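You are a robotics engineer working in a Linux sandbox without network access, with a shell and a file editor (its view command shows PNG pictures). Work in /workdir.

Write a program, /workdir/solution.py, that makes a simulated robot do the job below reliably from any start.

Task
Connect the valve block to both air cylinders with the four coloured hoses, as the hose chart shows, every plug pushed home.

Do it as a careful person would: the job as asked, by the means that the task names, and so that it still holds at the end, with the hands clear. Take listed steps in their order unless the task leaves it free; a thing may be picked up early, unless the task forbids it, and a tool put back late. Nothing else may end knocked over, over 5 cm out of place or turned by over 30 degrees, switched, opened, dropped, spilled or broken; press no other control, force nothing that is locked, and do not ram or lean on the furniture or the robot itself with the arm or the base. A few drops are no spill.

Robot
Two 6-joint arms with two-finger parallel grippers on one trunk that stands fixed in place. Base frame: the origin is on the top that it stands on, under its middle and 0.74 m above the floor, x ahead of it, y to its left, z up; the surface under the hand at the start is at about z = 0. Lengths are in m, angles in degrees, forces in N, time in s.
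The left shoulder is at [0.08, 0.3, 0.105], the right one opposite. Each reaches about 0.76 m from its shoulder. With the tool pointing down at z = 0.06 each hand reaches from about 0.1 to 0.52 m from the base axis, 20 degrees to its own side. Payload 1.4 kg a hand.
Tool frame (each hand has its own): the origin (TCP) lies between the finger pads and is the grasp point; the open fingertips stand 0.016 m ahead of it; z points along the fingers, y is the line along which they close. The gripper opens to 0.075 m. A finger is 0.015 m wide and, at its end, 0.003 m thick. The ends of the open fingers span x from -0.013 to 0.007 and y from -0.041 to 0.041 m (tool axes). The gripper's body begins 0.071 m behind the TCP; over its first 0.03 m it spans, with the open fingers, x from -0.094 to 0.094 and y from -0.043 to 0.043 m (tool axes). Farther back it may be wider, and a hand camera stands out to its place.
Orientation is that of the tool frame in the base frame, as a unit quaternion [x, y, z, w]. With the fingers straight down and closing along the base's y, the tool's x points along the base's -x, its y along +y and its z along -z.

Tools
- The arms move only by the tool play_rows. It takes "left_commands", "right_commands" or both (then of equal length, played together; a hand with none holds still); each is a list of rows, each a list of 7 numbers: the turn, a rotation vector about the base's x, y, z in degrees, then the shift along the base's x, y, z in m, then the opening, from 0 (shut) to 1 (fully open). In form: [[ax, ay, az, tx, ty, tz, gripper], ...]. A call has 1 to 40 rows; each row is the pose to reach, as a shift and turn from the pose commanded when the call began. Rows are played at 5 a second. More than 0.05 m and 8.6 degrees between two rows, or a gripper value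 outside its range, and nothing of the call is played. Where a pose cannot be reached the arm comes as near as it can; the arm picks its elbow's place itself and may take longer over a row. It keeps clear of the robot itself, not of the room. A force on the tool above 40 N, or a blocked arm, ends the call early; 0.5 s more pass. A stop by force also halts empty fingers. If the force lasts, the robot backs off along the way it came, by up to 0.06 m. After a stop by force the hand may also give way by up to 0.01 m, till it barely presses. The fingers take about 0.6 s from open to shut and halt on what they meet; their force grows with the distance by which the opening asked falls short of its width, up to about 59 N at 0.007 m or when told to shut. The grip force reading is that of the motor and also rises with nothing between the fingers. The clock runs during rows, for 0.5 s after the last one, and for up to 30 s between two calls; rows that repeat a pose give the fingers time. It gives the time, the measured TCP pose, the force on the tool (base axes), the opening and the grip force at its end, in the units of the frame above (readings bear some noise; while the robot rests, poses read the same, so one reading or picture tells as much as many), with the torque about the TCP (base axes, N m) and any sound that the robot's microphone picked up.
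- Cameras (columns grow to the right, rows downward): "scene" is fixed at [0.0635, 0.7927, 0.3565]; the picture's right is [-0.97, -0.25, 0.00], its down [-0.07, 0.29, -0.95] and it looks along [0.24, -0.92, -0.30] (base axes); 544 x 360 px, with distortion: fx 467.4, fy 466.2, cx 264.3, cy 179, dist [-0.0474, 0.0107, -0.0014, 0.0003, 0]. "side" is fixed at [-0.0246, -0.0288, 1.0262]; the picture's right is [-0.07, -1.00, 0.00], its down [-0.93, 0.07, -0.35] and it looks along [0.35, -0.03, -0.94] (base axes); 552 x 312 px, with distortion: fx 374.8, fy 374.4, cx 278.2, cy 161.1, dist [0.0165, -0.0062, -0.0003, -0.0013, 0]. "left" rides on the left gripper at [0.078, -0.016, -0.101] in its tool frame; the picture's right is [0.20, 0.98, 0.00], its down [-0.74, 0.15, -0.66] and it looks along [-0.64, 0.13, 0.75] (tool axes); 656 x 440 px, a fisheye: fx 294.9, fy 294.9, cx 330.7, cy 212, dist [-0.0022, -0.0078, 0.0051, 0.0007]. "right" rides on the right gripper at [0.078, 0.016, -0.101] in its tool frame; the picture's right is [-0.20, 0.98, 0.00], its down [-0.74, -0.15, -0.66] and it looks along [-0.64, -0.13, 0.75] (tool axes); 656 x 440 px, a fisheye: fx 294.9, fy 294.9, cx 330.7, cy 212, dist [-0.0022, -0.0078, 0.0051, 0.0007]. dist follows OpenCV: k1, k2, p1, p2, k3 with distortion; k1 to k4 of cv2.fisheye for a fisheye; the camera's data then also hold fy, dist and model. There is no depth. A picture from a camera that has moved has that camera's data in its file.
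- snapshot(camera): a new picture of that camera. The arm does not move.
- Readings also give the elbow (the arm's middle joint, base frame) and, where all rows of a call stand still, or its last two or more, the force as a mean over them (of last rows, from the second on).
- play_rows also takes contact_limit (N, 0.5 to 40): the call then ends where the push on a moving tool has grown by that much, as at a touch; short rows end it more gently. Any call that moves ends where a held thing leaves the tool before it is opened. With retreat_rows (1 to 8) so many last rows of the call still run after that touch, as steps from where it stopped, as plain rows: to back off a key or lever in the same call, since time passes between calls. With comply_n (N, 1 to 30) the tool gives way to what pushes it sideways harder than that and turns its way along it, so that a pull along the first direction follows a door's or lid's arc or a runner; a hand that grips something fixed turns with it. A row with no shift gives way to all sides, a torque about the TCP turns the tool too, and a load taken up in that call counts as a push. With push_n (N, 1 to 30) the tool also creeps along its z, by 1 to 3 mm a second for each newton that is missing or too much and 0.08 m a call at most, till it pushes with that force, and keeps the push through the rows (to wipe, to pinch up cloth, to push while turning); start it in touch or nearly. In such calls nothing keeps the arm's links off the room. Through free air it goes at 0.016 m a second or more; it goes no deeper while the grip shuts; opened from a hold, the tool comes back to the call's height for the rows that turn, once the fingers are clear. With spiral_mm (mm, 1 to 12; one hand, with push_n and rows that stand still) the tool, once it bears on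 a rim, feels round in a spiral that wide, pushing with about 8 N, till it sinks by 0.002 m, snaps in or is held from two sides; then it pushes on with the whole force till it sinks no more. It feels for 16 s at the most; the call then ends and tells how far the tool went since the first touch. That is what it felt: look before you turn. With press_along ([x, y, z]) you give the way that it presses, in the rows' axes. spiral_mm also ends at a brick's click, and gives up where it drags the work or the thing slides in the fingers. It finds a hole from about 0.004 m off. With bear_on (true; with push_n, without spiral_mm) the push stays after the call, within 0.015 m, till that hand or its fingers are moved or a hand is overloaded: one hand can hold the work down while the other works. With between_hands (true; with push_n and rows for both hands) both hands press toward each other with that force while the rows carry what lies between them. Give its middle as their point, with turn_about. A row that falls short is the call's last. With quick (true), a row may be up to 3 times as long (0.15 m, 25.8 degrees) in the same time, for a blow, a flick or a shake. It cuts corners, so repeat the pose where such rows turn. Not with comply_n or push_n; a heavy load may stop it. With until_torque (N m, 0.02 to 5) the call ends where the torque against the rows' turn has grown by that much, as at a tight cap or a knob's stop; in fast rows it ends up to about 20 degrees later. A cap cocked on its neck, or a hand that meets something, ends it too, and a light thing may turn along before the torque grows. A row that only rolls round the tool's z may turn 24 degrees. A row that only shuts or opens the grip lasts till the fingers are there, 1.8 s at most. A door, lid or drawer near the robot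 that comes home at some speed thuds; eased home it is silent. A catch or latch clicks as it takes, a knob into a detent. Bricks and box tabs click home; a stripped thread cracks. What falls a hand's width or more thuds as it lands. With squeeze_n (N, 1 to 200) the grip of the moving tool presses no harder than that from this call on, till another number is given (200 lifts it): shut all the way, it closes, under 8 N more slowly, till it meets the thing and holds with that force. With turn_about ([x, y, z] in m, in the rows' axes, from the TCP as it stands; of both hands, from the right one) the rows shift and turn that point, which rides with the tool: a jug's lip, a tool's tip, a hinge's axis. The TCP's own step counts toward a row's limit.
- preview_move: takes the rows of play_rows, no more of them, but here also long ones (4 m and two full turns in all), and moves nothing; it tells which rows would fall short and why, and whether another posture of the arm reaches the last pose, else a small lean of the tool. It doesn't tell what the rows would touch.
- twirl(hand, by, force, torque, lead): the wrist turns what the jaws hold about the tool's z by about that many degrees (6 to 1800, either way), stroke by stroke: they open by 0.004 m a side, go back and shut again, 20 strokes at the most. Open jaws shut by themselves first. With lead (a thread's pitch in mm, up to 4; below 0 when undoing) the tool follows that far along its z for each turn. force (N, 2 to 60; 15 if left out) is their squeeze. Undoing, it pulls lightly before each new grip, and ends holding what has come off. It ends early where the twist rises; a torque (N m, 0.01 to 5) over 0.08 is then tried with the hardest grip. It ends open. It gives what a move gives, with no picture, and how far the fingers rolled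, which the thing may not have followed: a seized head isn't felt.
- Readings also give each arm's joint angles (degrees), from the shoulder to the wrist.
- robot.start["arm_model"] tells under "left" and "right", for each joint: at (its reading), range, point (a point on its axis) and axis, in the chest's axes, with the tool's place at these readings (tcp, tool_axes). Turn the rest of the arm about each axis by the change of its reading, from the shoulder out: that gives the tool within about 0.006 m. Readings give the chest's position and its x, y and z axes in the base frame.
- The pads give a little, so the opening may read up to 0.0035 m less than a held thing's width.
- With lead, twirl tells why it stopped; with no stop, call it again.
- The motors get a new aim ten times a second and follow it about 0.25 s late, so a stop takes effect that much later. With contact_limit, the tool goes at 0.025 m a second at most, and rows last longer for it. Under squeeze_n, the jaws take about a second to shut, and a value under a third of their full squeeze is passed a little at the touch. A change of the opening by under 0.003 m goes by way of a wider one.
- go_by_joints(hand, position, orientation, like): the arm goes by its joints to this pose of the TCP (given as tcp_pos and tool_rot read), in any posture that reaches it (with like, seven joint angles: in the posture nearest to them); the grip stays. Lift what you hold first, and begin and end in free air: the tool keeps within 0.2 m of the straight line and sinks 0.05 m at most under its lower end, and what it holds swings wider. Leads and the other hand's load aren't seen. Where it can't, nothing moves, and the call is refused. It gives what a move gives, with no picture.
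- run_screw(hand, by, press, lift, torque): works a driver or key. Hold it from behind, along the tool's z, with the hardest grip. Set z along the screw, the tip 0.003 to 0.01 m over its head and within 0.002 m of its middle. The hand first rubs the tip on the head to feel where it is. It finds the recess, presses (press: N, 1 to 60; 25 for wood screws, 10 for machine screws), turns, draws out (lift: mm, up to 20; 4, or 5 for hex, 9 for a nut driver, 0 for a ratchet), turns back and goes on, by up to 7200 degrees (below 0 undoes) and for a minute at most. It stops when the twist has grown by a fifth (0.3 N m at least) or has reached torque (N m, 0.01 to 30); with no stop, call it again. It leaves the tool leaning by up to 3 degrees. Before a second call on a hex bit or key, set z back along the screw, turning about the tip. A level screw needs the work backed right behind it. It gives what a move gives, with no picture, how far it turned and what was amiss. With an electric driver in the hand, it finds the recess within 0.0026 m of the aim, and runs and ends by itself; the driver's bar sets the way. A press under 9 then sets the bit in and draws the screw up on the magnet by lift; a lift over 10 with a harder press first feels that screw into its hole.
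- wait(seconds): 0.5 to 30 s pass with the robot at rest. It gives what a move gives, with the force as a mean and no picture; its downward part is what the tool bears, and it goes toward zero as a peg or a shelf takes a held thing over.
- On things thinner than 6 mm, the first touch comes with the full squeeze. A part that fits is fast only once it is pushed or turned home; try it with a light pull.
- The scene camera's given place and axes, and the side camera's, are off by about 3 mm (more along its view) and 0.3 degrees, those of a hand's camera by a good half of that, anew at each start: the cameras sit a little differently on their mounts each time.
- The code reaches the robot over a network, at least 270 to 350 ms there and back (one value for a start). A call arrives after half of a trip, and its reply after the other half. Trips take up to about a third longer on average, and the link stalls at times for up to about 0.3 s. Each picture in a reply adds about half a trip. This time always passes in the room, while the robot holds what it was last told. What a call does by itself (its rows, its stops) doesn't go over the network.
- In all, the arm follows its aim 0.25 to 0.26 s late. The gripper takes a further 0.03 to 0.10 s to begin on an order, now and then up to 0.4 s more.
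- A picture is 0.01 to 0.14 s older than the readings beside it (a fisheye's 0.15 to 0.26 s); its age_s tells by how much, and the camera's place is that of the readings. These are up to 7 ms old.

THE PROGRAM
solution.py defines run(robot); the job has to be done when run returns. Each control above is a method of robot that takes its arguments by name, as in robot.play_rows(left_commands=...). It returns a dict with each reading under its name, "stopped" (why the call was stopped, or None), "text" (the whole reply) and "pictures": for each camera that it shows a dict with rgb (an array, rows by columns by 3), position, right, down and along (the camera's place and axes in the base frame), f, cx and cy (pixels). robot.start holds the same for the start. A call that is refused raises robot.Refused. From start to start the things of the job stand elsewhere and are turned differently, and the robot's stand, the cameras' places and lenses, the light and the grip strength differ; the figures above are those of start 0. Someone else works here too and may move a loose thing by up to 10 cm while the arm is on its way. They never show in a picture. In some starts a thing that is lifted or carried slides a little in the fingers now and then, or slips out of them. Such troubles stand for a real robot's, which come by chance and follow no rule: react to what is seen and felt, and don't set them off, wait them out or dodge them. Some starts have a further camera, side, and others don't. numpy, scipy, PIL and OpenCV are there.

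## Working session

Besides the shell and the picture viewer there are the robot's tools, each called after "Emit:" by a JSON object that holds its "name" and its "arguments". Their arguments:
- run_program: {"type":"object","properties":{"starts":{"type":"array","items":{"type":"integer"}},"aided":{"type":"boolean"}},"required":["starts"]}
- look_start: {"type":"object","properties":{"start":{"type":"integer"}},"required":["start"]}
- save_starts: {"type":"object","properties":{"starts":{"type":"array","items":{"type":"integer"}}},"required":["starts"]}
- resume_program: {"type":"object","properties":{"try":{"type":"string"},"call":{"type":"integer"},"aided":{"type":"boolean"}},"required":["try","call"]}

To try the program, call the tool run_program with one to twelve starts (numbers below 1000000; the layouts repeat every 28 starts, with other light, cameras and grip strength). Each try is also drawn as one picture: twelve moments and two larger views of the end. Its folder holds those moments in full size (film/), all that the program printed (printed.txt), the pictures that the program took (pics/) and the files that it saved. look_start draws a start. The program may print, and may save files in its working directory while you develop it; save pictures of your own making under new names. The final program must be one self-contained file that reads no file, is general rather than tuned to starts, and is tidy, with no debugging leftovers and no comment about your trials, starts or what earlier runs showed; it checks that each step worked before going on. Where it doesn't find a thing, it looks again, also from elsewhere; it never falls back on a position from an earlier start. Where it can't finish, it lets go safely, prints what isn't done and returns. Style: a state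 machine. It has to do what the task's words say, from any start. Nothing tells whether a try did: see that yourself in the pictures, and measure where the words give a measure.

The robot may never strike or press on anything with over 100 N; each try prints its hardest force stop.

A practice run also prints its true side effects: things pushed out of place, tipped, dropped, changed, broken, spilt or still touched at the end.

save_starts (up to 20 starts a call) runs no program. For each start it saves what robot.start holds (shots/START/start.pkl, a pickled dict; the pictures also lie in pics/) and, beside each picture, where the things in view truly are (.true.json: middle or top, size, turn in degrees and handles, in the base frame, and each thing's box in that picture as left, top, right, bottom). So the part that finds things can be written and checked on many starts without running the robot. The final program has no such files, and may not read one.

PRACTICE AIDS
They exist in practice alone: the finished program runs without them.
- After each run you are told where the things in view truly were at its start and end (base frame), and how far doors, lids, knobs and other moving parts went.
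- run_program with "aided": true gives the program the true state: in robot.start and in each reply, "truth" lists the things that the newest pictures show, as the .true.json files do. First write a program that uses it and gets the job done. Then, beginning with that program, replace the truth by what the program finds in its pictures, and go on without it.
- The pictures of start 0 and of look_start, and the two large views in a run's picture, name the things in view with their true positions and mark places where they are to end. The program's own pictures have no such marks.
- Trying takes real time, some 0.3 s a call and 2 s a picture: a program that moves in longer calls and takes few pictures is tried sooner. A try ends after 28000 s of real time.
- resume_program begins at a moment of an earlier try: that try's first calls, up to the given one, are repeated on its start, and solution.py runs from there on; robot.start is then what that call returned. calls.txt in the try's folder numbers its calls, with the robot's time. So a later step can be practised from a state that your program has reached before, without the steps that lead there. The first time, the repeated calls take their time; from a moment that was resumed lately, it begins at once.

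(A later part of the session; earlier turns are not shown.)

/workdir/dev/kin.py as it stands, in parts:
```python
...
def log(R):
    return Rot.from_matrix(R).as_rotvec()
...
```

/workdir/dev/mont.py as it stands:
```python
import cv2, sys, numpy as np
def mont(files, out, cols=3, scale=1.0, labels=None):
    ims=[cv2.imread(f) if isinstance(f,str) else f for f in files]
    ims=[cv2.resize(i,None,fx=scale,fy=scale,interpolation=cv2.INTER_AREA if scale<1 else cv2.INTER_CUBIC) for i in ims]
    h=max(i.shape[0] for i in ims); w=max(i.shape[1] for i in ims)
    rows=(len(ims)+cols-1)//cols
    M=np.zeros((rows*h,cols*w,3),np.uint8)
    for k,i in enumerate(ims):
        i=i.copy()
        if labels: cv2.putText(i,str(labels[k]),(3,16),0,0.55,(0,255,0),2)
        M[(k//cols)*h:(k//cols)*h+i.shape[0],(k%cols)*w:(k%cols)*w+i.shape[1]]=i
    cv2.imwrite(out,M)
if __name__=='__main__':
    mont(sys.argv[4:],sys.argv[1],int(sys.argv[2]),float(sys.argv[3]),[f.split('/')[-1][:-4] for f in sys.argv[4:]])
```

View /workdir/dev/z.png

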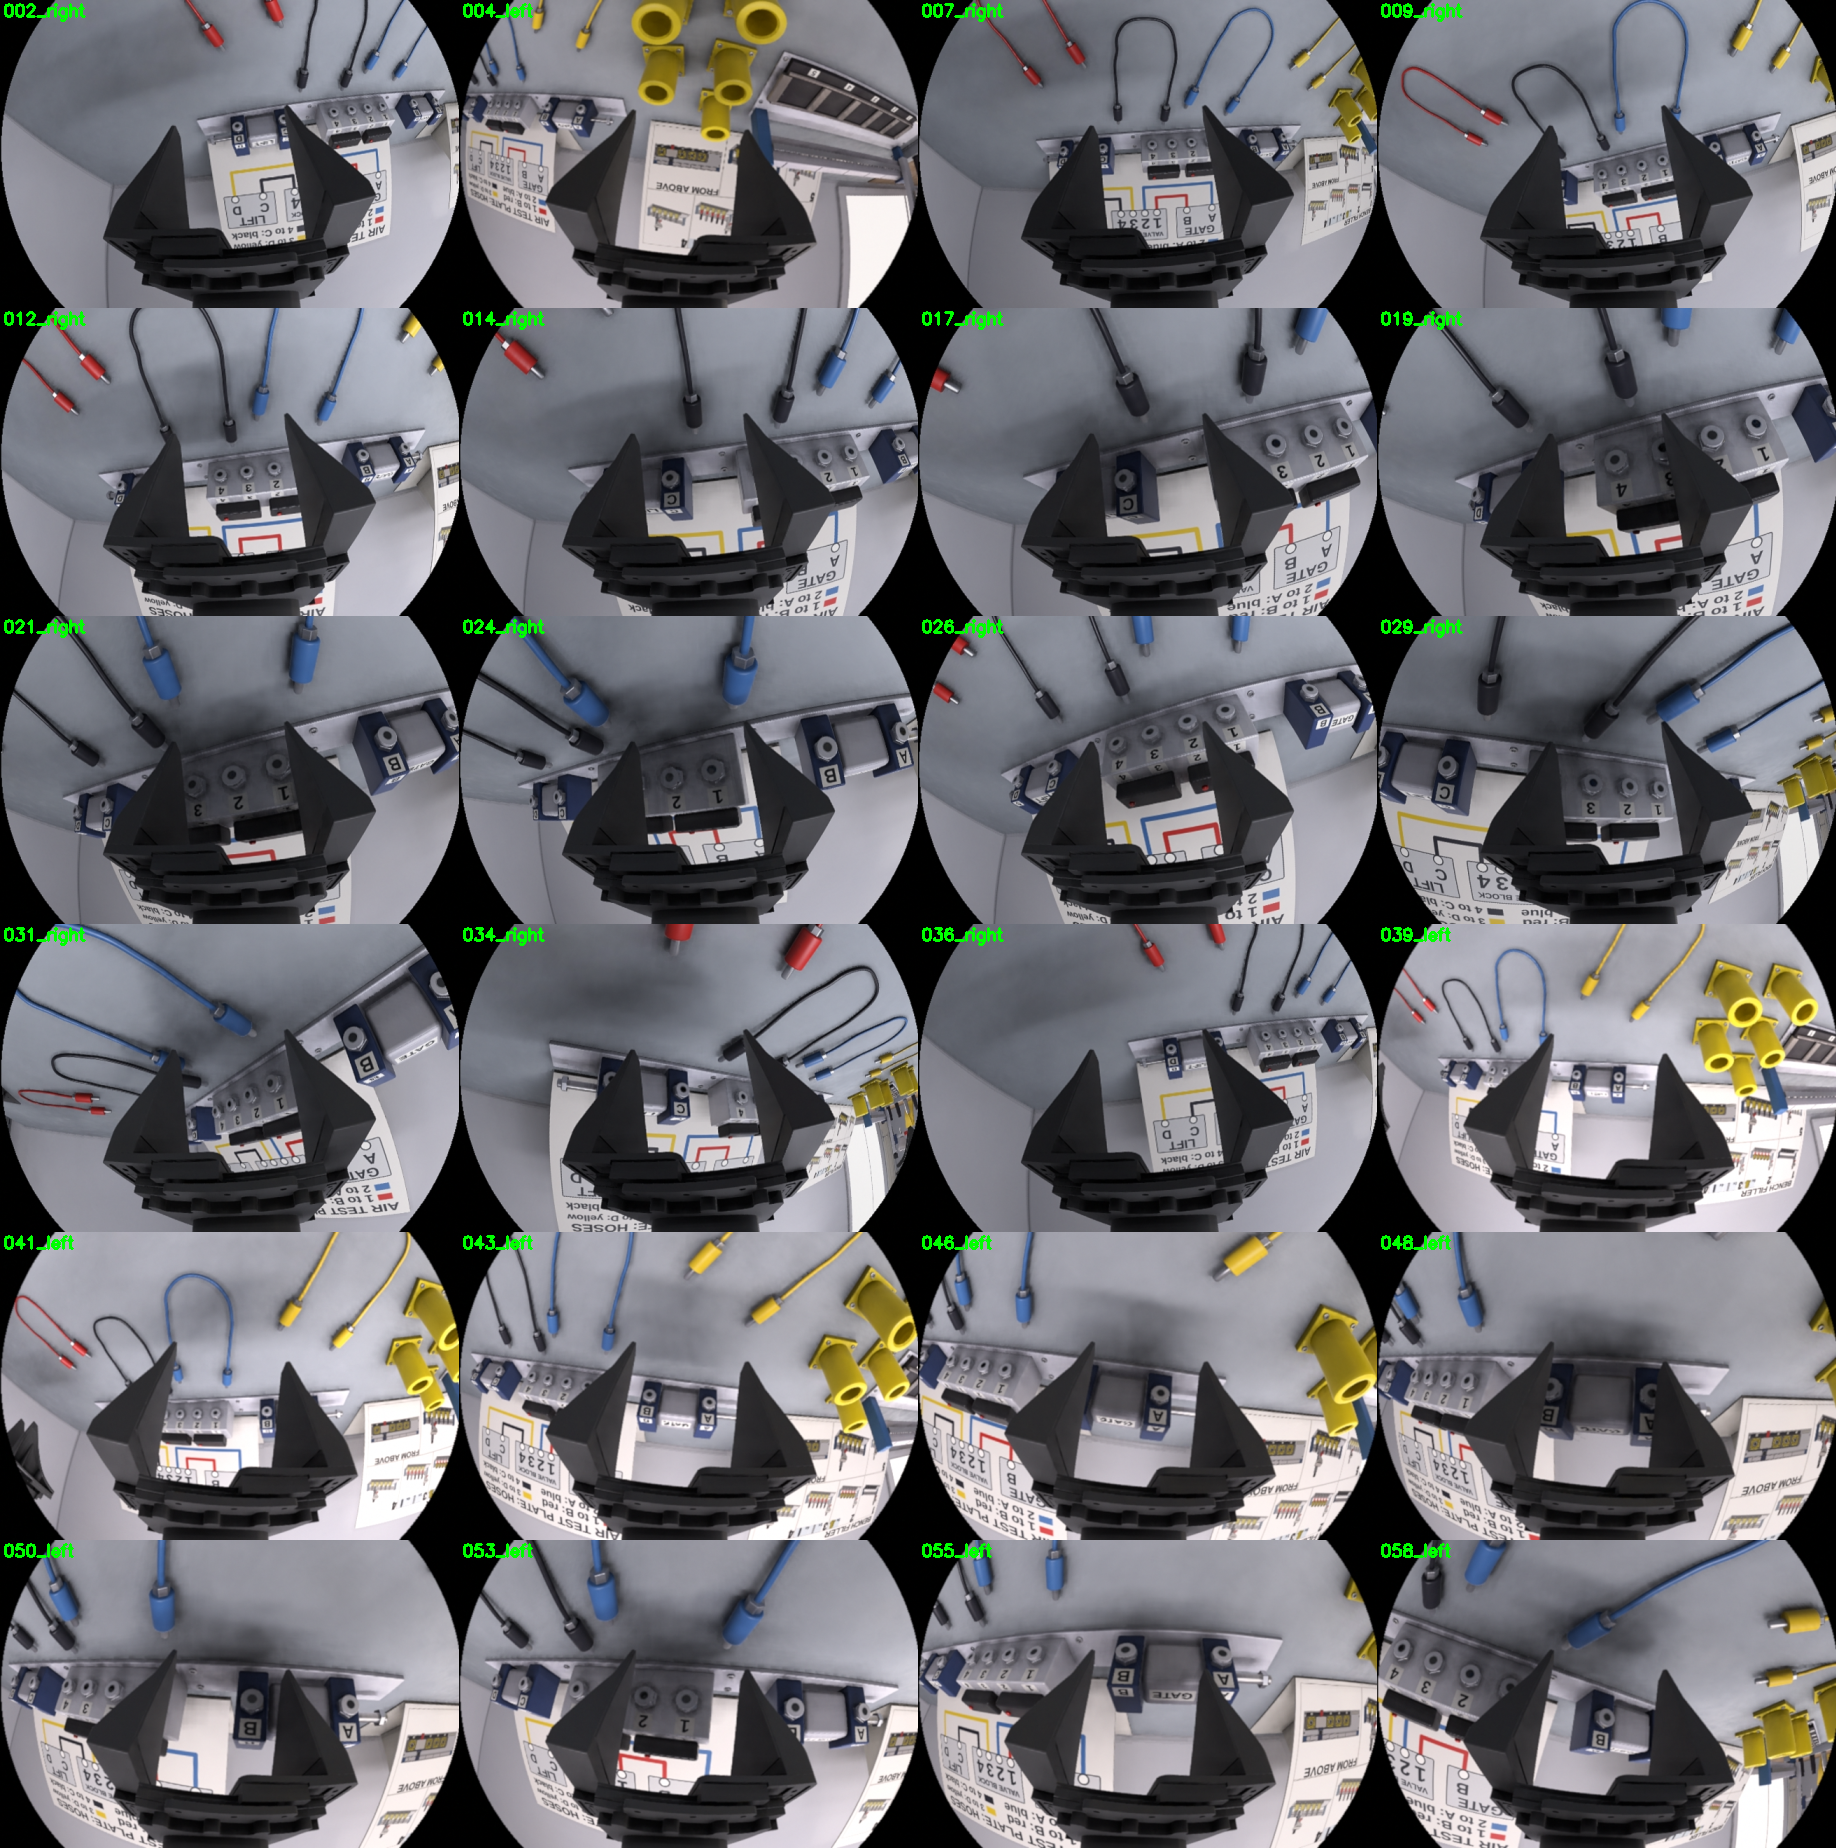

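```bash
cd /workdir/dev; cat > zoom.py <<'E'
import cv2, numpy as np, sys
def zoom(f,x0,y0,x1,y1,s=3,gam=0.7,tick=20):
    im=cv2.imread(f) if isinstance(f,str) else f
    c=cv2.resize(im[y0:y1,x0:x1],None,fx=s,fy=s,interpolation=cv2.INTER_CUBIC)
    c=(255*(c/255.)**gam).astype(np.uint8)
    if tick:
      for x in range((x0//tick+1)*tick,x1,tick):
        X=int((x-x0+.5)*s-.5); cv2.line(c,(X,0),(X,8),(0,255,0),1); cv2.putText(c,str(x),(X-12,20),0,0.38,(0,255,0),1)
        for y in range((y0//tick+1)*tick,y1,tick):
            c[int((y-y0+.5)*s-.5),X]=(0,255,0)
      for y in range((y0//tick+1)*tick,y1,tick):
        Y=int((y-y0+.5)*s-.5); cv2.line(c,(0,Y),(8,Y),(0,255,0),1); cv2.putText(c,str(y),(10,Y+4),0,0.38,(0,255,0),1)
    return c
E
python3 -c "
from zoom import *
from mont import mont
d='../runs/004_start0/pics/'
mont([zoom(d+'007_right.png',156,160,556,280,4),zoom(d+'024_right.png',256,110,656,310,4)],'z.png',1)
"
```

```text
(no output)
```

View /workdir/dev/z.png

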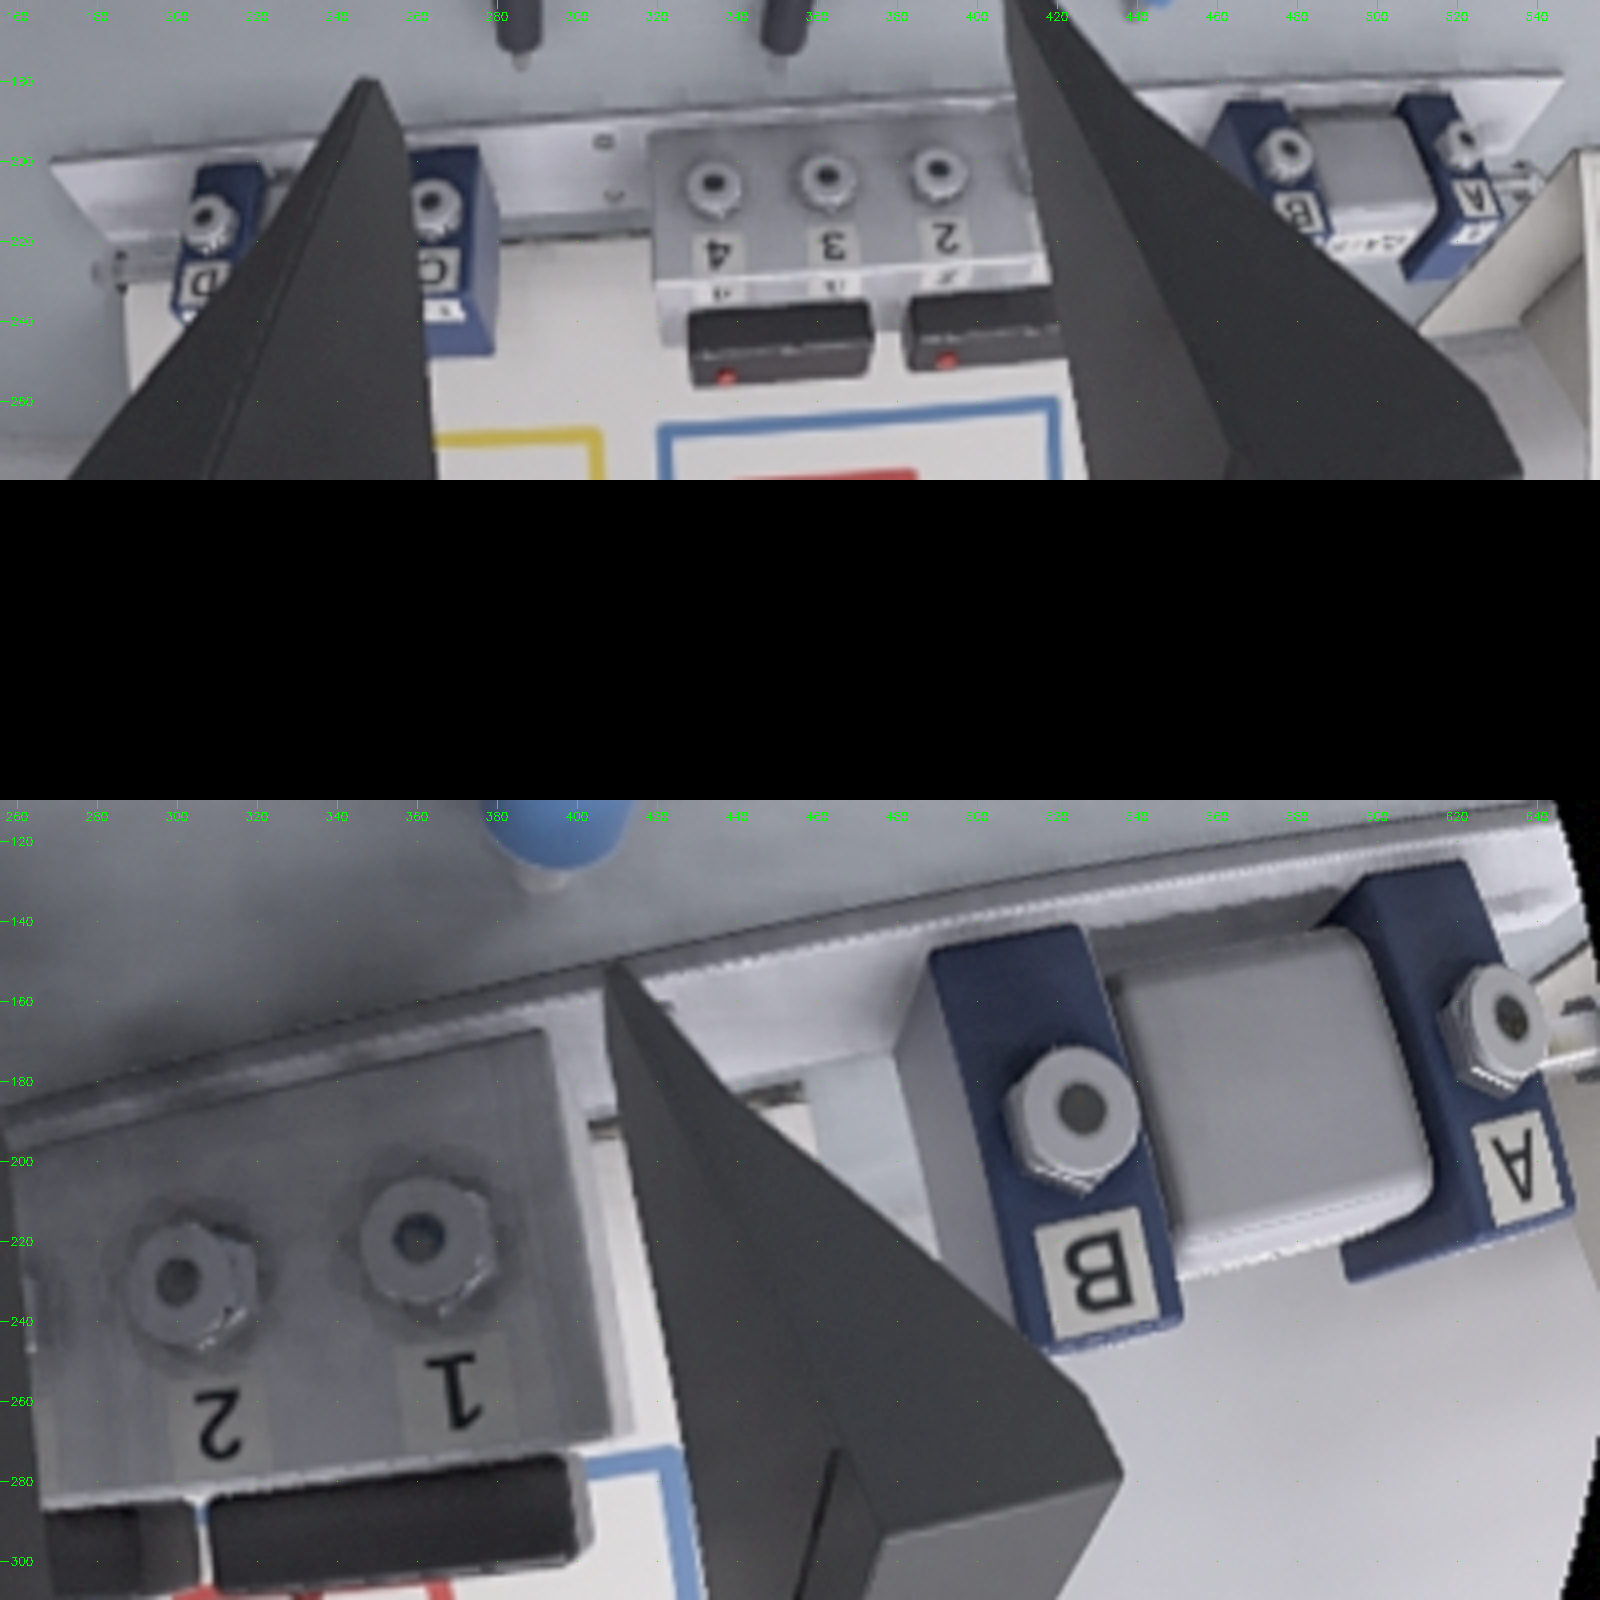

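```bash
cd /workdir/dev; cat > cam.py <<'E'
import numpy as np, cv2, pickle
from kin import rot, log
class View:
    def __init__(s,pic):
        s.rgb=pic['rgb']; s.f=np.array([pic['f'],pic.get('fy',pic['f'])]); s.c=np.array([pic['cx'],pic['cy']]); s.k=np.array(pic['dist'],float)
        s.fish=pic['model']=='fisheye'
        U,_,V=np.linalg.svd(np.array([pic['right'],pic['down'],pic['along']]).T); s.R=U@V; s.p=np.array(pic['position'],float)
    def pix(s,X):
        X=np.asarray(X,float)
        if s.fish:
            r=np.hypot(X[...,0],X[...,1])+1e-12; th=np.arctan2(r,X[...,2]); t2=th*th; k=s.k
            d=th*(1+t2*(k[0]+t2*(k[1]+t2*(k[2]+t2*k[3]))))
            return X[...,:2]*(d/r)[...,None]*s.f+s.c
        x=X[...,0]/X[...,2]; y=X[...,1]/X[...,2]; r2=x*x+y*y; k=s.k; g=1+r2*(k[0]+r2*(k[1]+r2*k[4]))
        return np.stack([x*g+2*k[2]*x*y+k[3]*(r2+2*x*x),y*g+k[2]*(r2+2*y*y)+2*k[3]*x*y],-1)*s.f+s.c
    def proj(s,P,R=None,p=None):
        R=s.R if R is None else R; p=s.p if p is None else p
        return s.pix((np.asarray(P)-p)@R)
    def ray(s,uv):
        m=(np.asarray(uv,float)-s.c)/s.f; d=np.hypot(m[...,0],m[...,1])+1e-12; th=d.copy(); k=s.k
        for _ in range(5):
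            t2=th*th; th=d/(1+t2*(k[0]+t2*(k[1]+t2*(k[2]+t2*k[3]))))
        return np.concatenate([m*(np.sin(th)/d)[...,None],np.cos(th)[...,None]],-1)
def load(run):
    L=pickle.load(open(f'/workdir/runs/{run}/log.pkl','rb')); out=[]
    for e in L:
        if e[0]=='snap':
            v=View(e[2]['pictures'][e[1]]); v.side=e[1]; v.truth=e[2].get('truth'); v.r=e[3]; out.append(v)
    return out
def plugs(truth):
    return [(t['name'].split()[0],np.array(t['centre']),t['yaw']+90,t['tilt']) for t in truth if 'plug' in t['name']]
E
python3 -c "
from cam import *
from mont import mont
V=load('004_start0'); o=[]
for i in (2,9,16,20):
    v=V[i]; im=v.rgb[...,::-1].copy()
    for c,p,y,_ in plugs(v.truth):
        a=np.array([np.cos(np.radians(y)),np.sin(np.radians(y)),0])
        u=v.proj([p-0.021*a,p+0.021*a]); cv2.line(im,tuple(u[0].round().astype(int)),tuple(u[1].round().astype(int)),(0,255,0),1)
    o.append(im)
mont(o,'z.png',2,1.2)
"
```

```text
(no output)
```

View /workdir/dev/z.png

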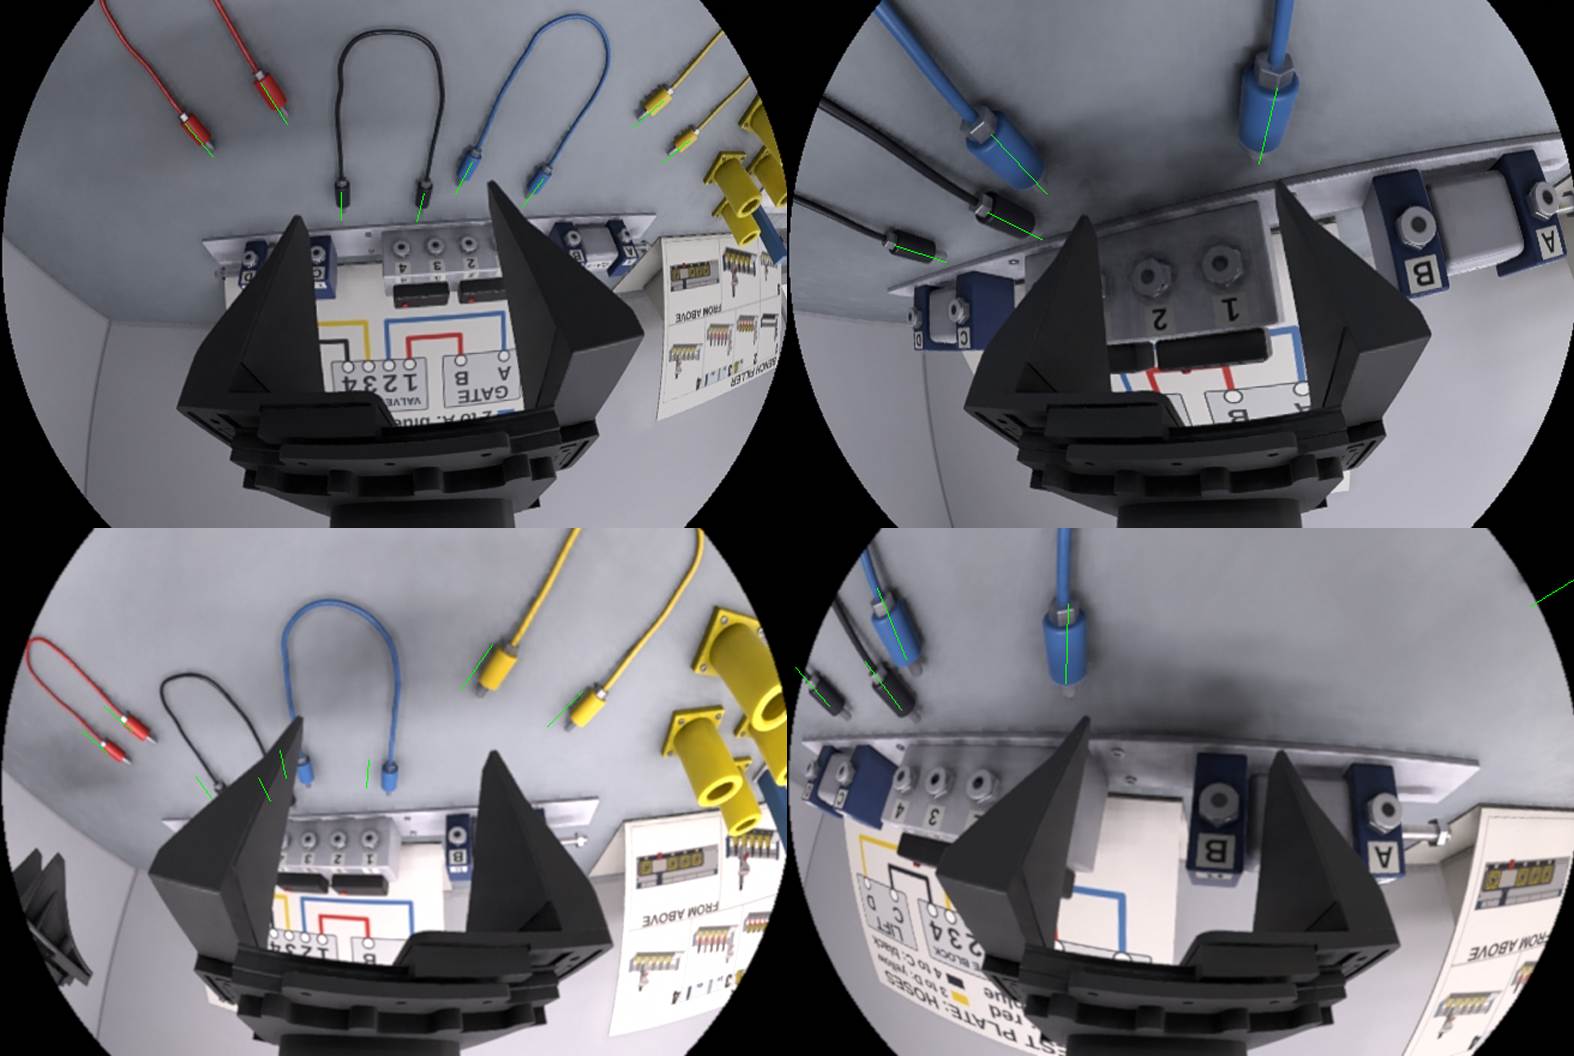

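```bash
cd /workdir/dev; cat > ba0.py <<'E'
from cam import *
from scipy.optimize import least_squares
np.set_printoptions(suppress=True,linewidth=200)
V=load('004_start0')
obs={2:dict(D=(206.6,213.9),C=(263.4,210.1),p4=(334.1,205.4),p3=(362.6,203.9),p2=(390.4,202.4),B=(478.1,197.4),A=(522.4,194.4)),
9:dict(p2=(300.1,229.9),p1=(360.4,219.1),B=(526.1,187.1),A=(633.9,163.6),C=(141.6,258.3),D=(107.5,262.5)),
16:dict(p3=(257.5,259.2),p2=(281.7,259.2),p1=(307.5,258.3),B=(380.8,255)),
20:dict(D=(24,201.7),C=(46.7,205),p4=(96.7,207.5),p3=(127.5,209.2),p2=(165,212.5),B=(359.2,228.3),A=(501.7,233.3))}
pl={2:{('red',0):(196,131),('red',1):(269,92),('black',1):(342,193),('black',0):(424,193),('blue',1):(469,164),('blue',0):(540,180),('yellow',1):(657,101),('yellow',0):(685,140)},
9:{('black',1):(912-787,246),('black',0):(1008-787,214),('blue',1):(1006-787,157),('blue',0):(1268-787,106)},
16:{('red',1):(133,727-528),('red',0):(114,751-528),('blue',0):(390,776-528),('yellow',1):(497,667-528),('yellow',0):(586,709-528)},
20:{('black',1):(826-787,695-528),('black',0):(894-787,692-528),('blue',1):(896-787,638-528),('blue',0):(1065-787,652-528)}}
T={}
for c,p,y,_ in plugs(V[2].truth): T.setdefault(c,[]).append((p,y))
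for c in T: T[c].sort(key=lambda t:-t[0][1])
T['red']=T['red'][::-1]
names=['A','B','p1','p2','p3','p4','C','D']
ids=list(obs)
def res(x):
    P=x[:24].reshape(8,3); off=x[24]; r=[]
    for k,i in enumerate(ids):
        v=V[i]; d=x[25+6*k:31+6*k]; R=rot(d[:3])@v.R; p=v.p+d[3:]
        for n,u in obs[i].items(): r+=list(v.proj(P[names.index(n)],R,p)-u)
        for (c,j),u in pl[i].items():
            q,y=T[c][j]; a=np.array([np.cos(np.radians(y)),np.sin(np.radians(y)),0])
            r+=list((v.proj(q*[1,1,0]+[0,0,.0075]+off*a,R,p)-np.array(u)/1.2)/1.5)
        r+=list(d[:3]/0.1)+list(d[3:]/0.02)
    return np.array(r)
x=np.r_[np.array([[0.47,y,0.02] for y in (.13,.07,0,-.03,-.05,-.08,-.15,-.2)]).ravel(),0,np.zeros(6*len(ids))]
s=least_squares(res,x,loss='soft_l1',x_scale=0.01); x=s.x
print(res(x).round(1)); P=x[:24].reshape(8,3); print((P*1000).round(1),x[24]); print(np.linalg.norm(np.diff(P,axis=0),axis=1)*1000)
for k in range(4): print(np.degrees(x[25+6*k:28+6*k]).round(1),(x[28+6*k:31+6*k]*1000).round(1))
pickle.dump((P,{i:(rot(x[25+6*k:28+6*k])@V[i].R,V[i].p+x[28+6*k:31+6*k]) for k,i in enumerate(ids)}),open('ba0.pkl','wb'))
E
python3 ba0.py
```

```text
[ 0.2  1.6  0.2  0.7 -0.  -0.1 -0.1 -0.4 -0.8 -0.2 -0.3 -0.2  0.5  0.2 -0.2 -0.7  0.5 -0.1  0.7 -0.4 -0.3  0.  -0.5  0.2 -0.8 -0.6  0.4  0.5  0.5 -0.  -0.1 -0.5 -0.2 -0.3  0.3 -0.3  2.  -0.6  0.1
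 -0.  -0.1  0.8  0.2 -0.6 -0.7  0.4  0.1 -0.3  0.2  0.1 -1.1  0.5  0.1 -1.3 -0.6  1.3 -0.1 -0.6 -0.2  0.1  0.1 -0.3 -0.1 -0.1 -0.1 -0.2 -0.2  0.1 -0.2  0.2  1.8  0.4 -0.4 -0.  -0.2  0.   0.4  0.5
  0.3 -1.4 -0.2 -0.  -0.6 -0.3  0.1 -0.1 -0.6 -0.5  0.8 -0.7  0.   0.1  0.1  0.3 -2.1  0.5  0.5 -0.7 -0.4  0.4  0.6  1.5  0.3  1.  -0.5  0.   0.6 -1.5 -0.1 -0.6 -0.8 -0.3  0.4 -0.4]
[[ 458.6  137.9   36.7]
 [ 456.6   54.3   38.3]
 [ 457.6  -37.7   37.6]
 [ 458.2  -73.2   37.2]
 [ 457.9 -108.5   36.9]
 [ 456.2 -145.    38.1]
 [ 457.5 -236.4   38.9]
 [ 464.4 -321.1   36. ]] -0.005957593066610649
[83.6033003  92.01849542 35.50045976 35.37896575 36.51467329 91.3783658  85.05055308]
[-0.8 -3.  -1.3] [-6.1  5.7 -6.6]
[-0.5 -3.6 -1. ] [ 1.1  1.8 -5.1]
[-1.  -0.2 -3.7] [-6.8  1.1 -2.9]
[-0.6 -3.4 -4.4] [-6.4  8.4 -7.5]
```

```bash
cd /workdir/dev; cat > tri.py <<'E'
from cam import *
np.set_printoptions(suppress=True,linewidth=200)
V=load('004_start0'); P,poses=pickle.load(open('ba0.pkl','rb'))
O=np.array([0.4575,-0.0912,0])
def tri(o):
    A=np.zeros((3,3)); b=np.zeros(3)
    for i,u in o.items():
        R,p=poses[i]; d=R@V[i].ray(u); M=np.eye(3)-np.outer(d,d); A+=M; b+=M@p
    return (np.linalg.solve(A,b)-O)*1000
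def plane(i,u,ax,val):
    R,p=poses[i]; d=R@V[i].ray(u); p=p-O
    return ((p+d*(val/1000-p[ax])/d[ax])*1000).round(1)
z2=lambda X,Y:(156+(X+.5)/4-.5,160+(Y+.5)/4-.5)
z9=lambda X,Y:(256+(X+.5)/4-.5,110+(Y-800+.5)/4-.5)
z20=lambda X,Y:((X-787+.5)/1.2-.5,(Y-528+.5)/1.2-.5)
print('B cap bottom front, inner',tri({2:z2(1228,103),9:z9(930,953),20:z20(1197,755)}))
print('B cap bottom front, outer',tri({2:z2(1283,101),9:z9(1083,924),20:z20(1247,755)}))
print('A cap top front outer',tri({2:z2(1503,215),9:z9(1575,1210),20:z20(1407,873)}))
print('plate corner A',tri({2:z2(1563,76),20:z20(1478,765)}))
for X,Y in [(930,953),(1083,924),(1183,1318),(1032,1228),(1136,1207),(1160,1318),(1058,1340),(1362,877),(1467,860),(1575,1210),(1484,1240),(1473,1128),(1535,1110),(1563,1202),(1502,1222),(547,1030),(612,1437),(1124,977),(1345,927),(1428,1180),(400,1348),(478,1338),(490,1435),(412,1445)]:
    print((X,Y),plane(9,z9(X,Y),0,12))
print('img2')
for X,Y in [(652,133),(657,283),(477,147),(470,300),(205,165),(262,163)]: print((X,Y),plane(2,z2(X,Y),0,12))
for X,Y in [(52,161),(1563,76),(105,243),(1520,148),(603,141),(614,196)]: print((X,Y),plane(2,z2(X,Y),2,6))
for X,Y in [(665,345),(495,353),(690,312),(868,300),(908,296),(1412,279)]: print((X,Y),plane(2,z2(X,Y),2,62))
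print('sol',tri({2:z2(908,296),9:z9(212,1490)}),tri({2:z2(868,300),9:z9(196,1497)}),tri({2:z2(912,335),9:z9(215,1588)}))
print('chart blue',tri({2:z2(1053,404),9:z9(670,1457),20:z20(1120,893)}))
E
python3 tri.py; python3 -c "
from zoom import *
from mont import mont
d='../runs/004_start0/pics/'
mont([zoom(d+'055_left.png',20,100,420,290,4),zoom(d+'026_right.png',180,70,580,290,4)],'z.png',1)
"
```

```text
B cap bottom front, inner [  9.01136075 133.14677952  10.34533406]
B cap bottom front, outer [ 11.09133755 158.59314283   8.729561  ]
A cap top front outer [  7.99946974 238.9121701   66.76045073]
plate corner A [  2.59552735 298.38521552   7.08733751]
(930, 953) [ 12.  133.6   8.7]
(1083, 924) [ 12.  159.3   8.5]
(1183, 1318) [ 12.  159.7  67.4]
(1032, 1228) [ 12.  138.6  50.5]
(1136, 1207) [ 12.  155.5  50.7]
(1160, 1318) [ 12.  155.9  66.6]
(1058, 1340) [ 12.  139.5  66.4]
(1362, 877) [ 12.  214.7   8.5]
(1467, 860) [ 12.  240.4   8.3]
(1575, 1210) [ 12.  241.8  67.4]
(1484, 1240) [ 12.  219.   67.8]
(1473, 1128) [ 12.  222.   50.8]
(1535, 1110) [ 12.  237.5  50.5]
(1563, 1202) [ 12.  239.2  65.7]
(1502, 1222) [ 12.  223.8  65.9]
(547, 1030) [12.  74.6  8.6]
(612, 1437) [12.  74.2 68.3]
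(1124, 977) [ 12.  163.3  17.7]
(1345, 927) [ 12.  207.3  16.1]
(1428, 1180) [ 12.  209.6  56.8]
(400, 1348) [12.  45.6 51.1]
(478, 1338) [12.  57.2 51.4]
(490, 1435) [12.  57.  65.4]
(412, 1445) [12.  45.4 65.3]
img2
(652, 133) [ 12.  -73.6   8. ]
(657, 283) [ 12.  -73.6  65.7]
(477, 147) [  12.  -134.2    9. ]
(470, 300) [  12.  -133.5   68. ]
(205, 165) [  12.  -237.2    7.8]
(262, 163) [  12.  -214.     8.9]
(52, 161) [   3.4 -300.4    6. ]
(1563, 76) [  4.  299.1   6. ]
(105, 243) [  64.6 -307.7    6. ]
(1520, 148) [ 58.1 308.7   6. ]
(603, 141) [ 17.8 -91.    6. ]
(614, 196) [ 53.9 -90.8   6. ]
(665, 345) [ 66.7 -74.5  62. ]
(495, 353) [  65.9 -136.1   62. ]
(690, 312) [ 41.4 -64.4  62. ]
(868, 300) [41.  -3.9 62. ]
(908, 296) [40.1  9.9 62. ]
(1412, 279) [ 63.  224.9  62. ]
sol [25.58718487  7.070264   69.00519704] [34.86559056 -2.94471838 67.75181819] [22.78693798  6.33319368 84.79898029]
chart blue [114.56637601  76.2833557   77.54325634]
```

View /workdir/dev/z.png

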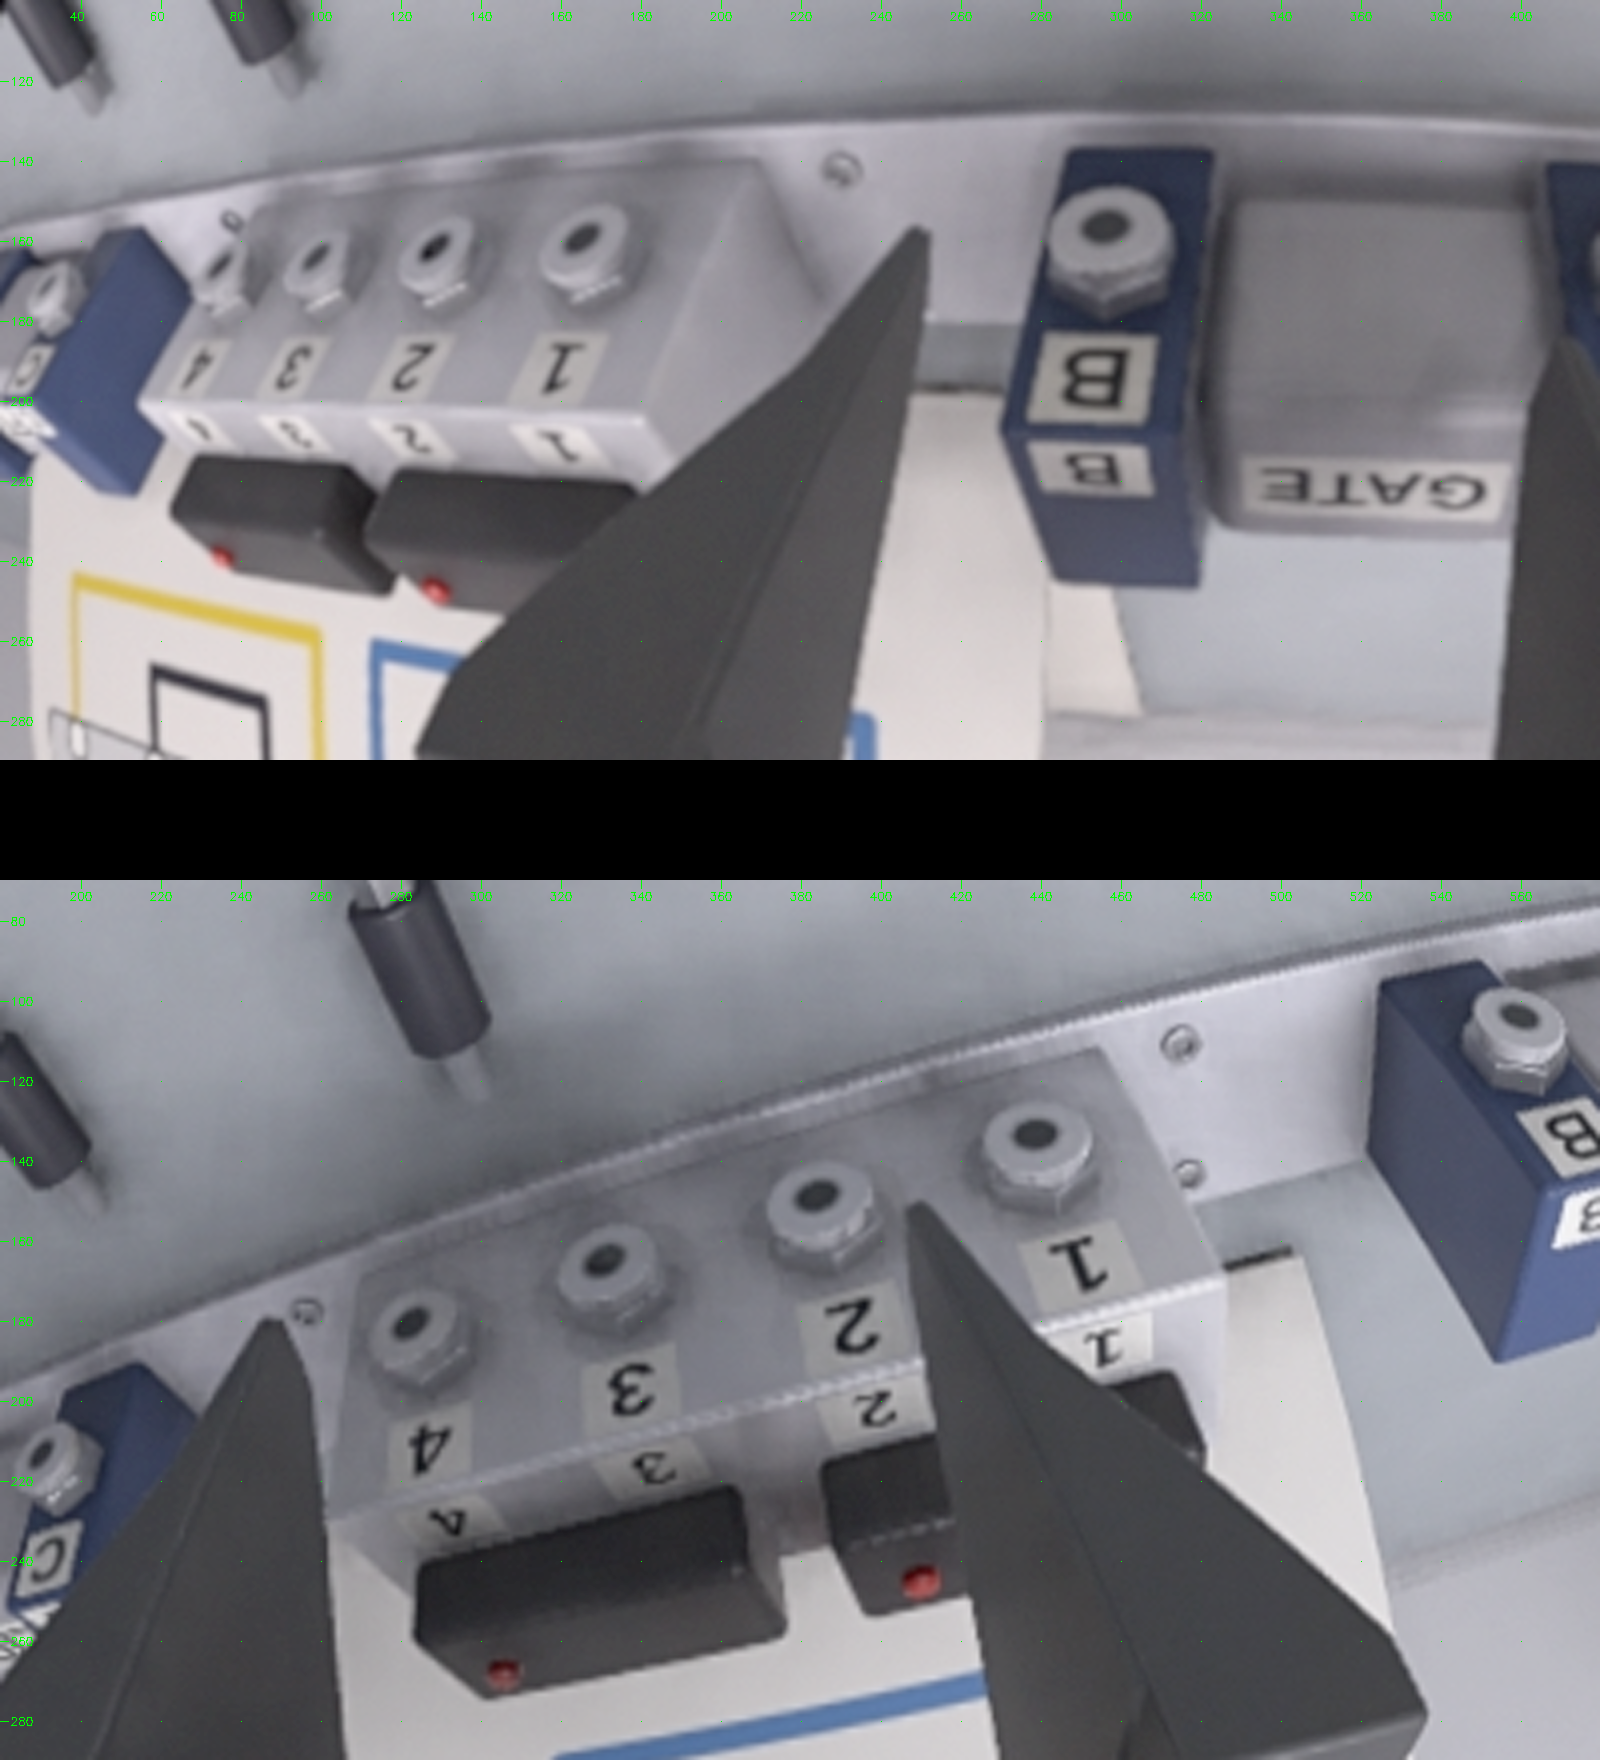

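```bash
cd /workdir/dev; python3 -c "
from zoom import *
from mont import mont
mont([zoom('../runs/003_start0/pics/008_right.png',130,130,560,440,3,0.5),zoom('../runs/004_start0/pics/007_right.png',130,130,560,440,3,0.5)],'z.png',1)
"
```

```text
(no output)
```

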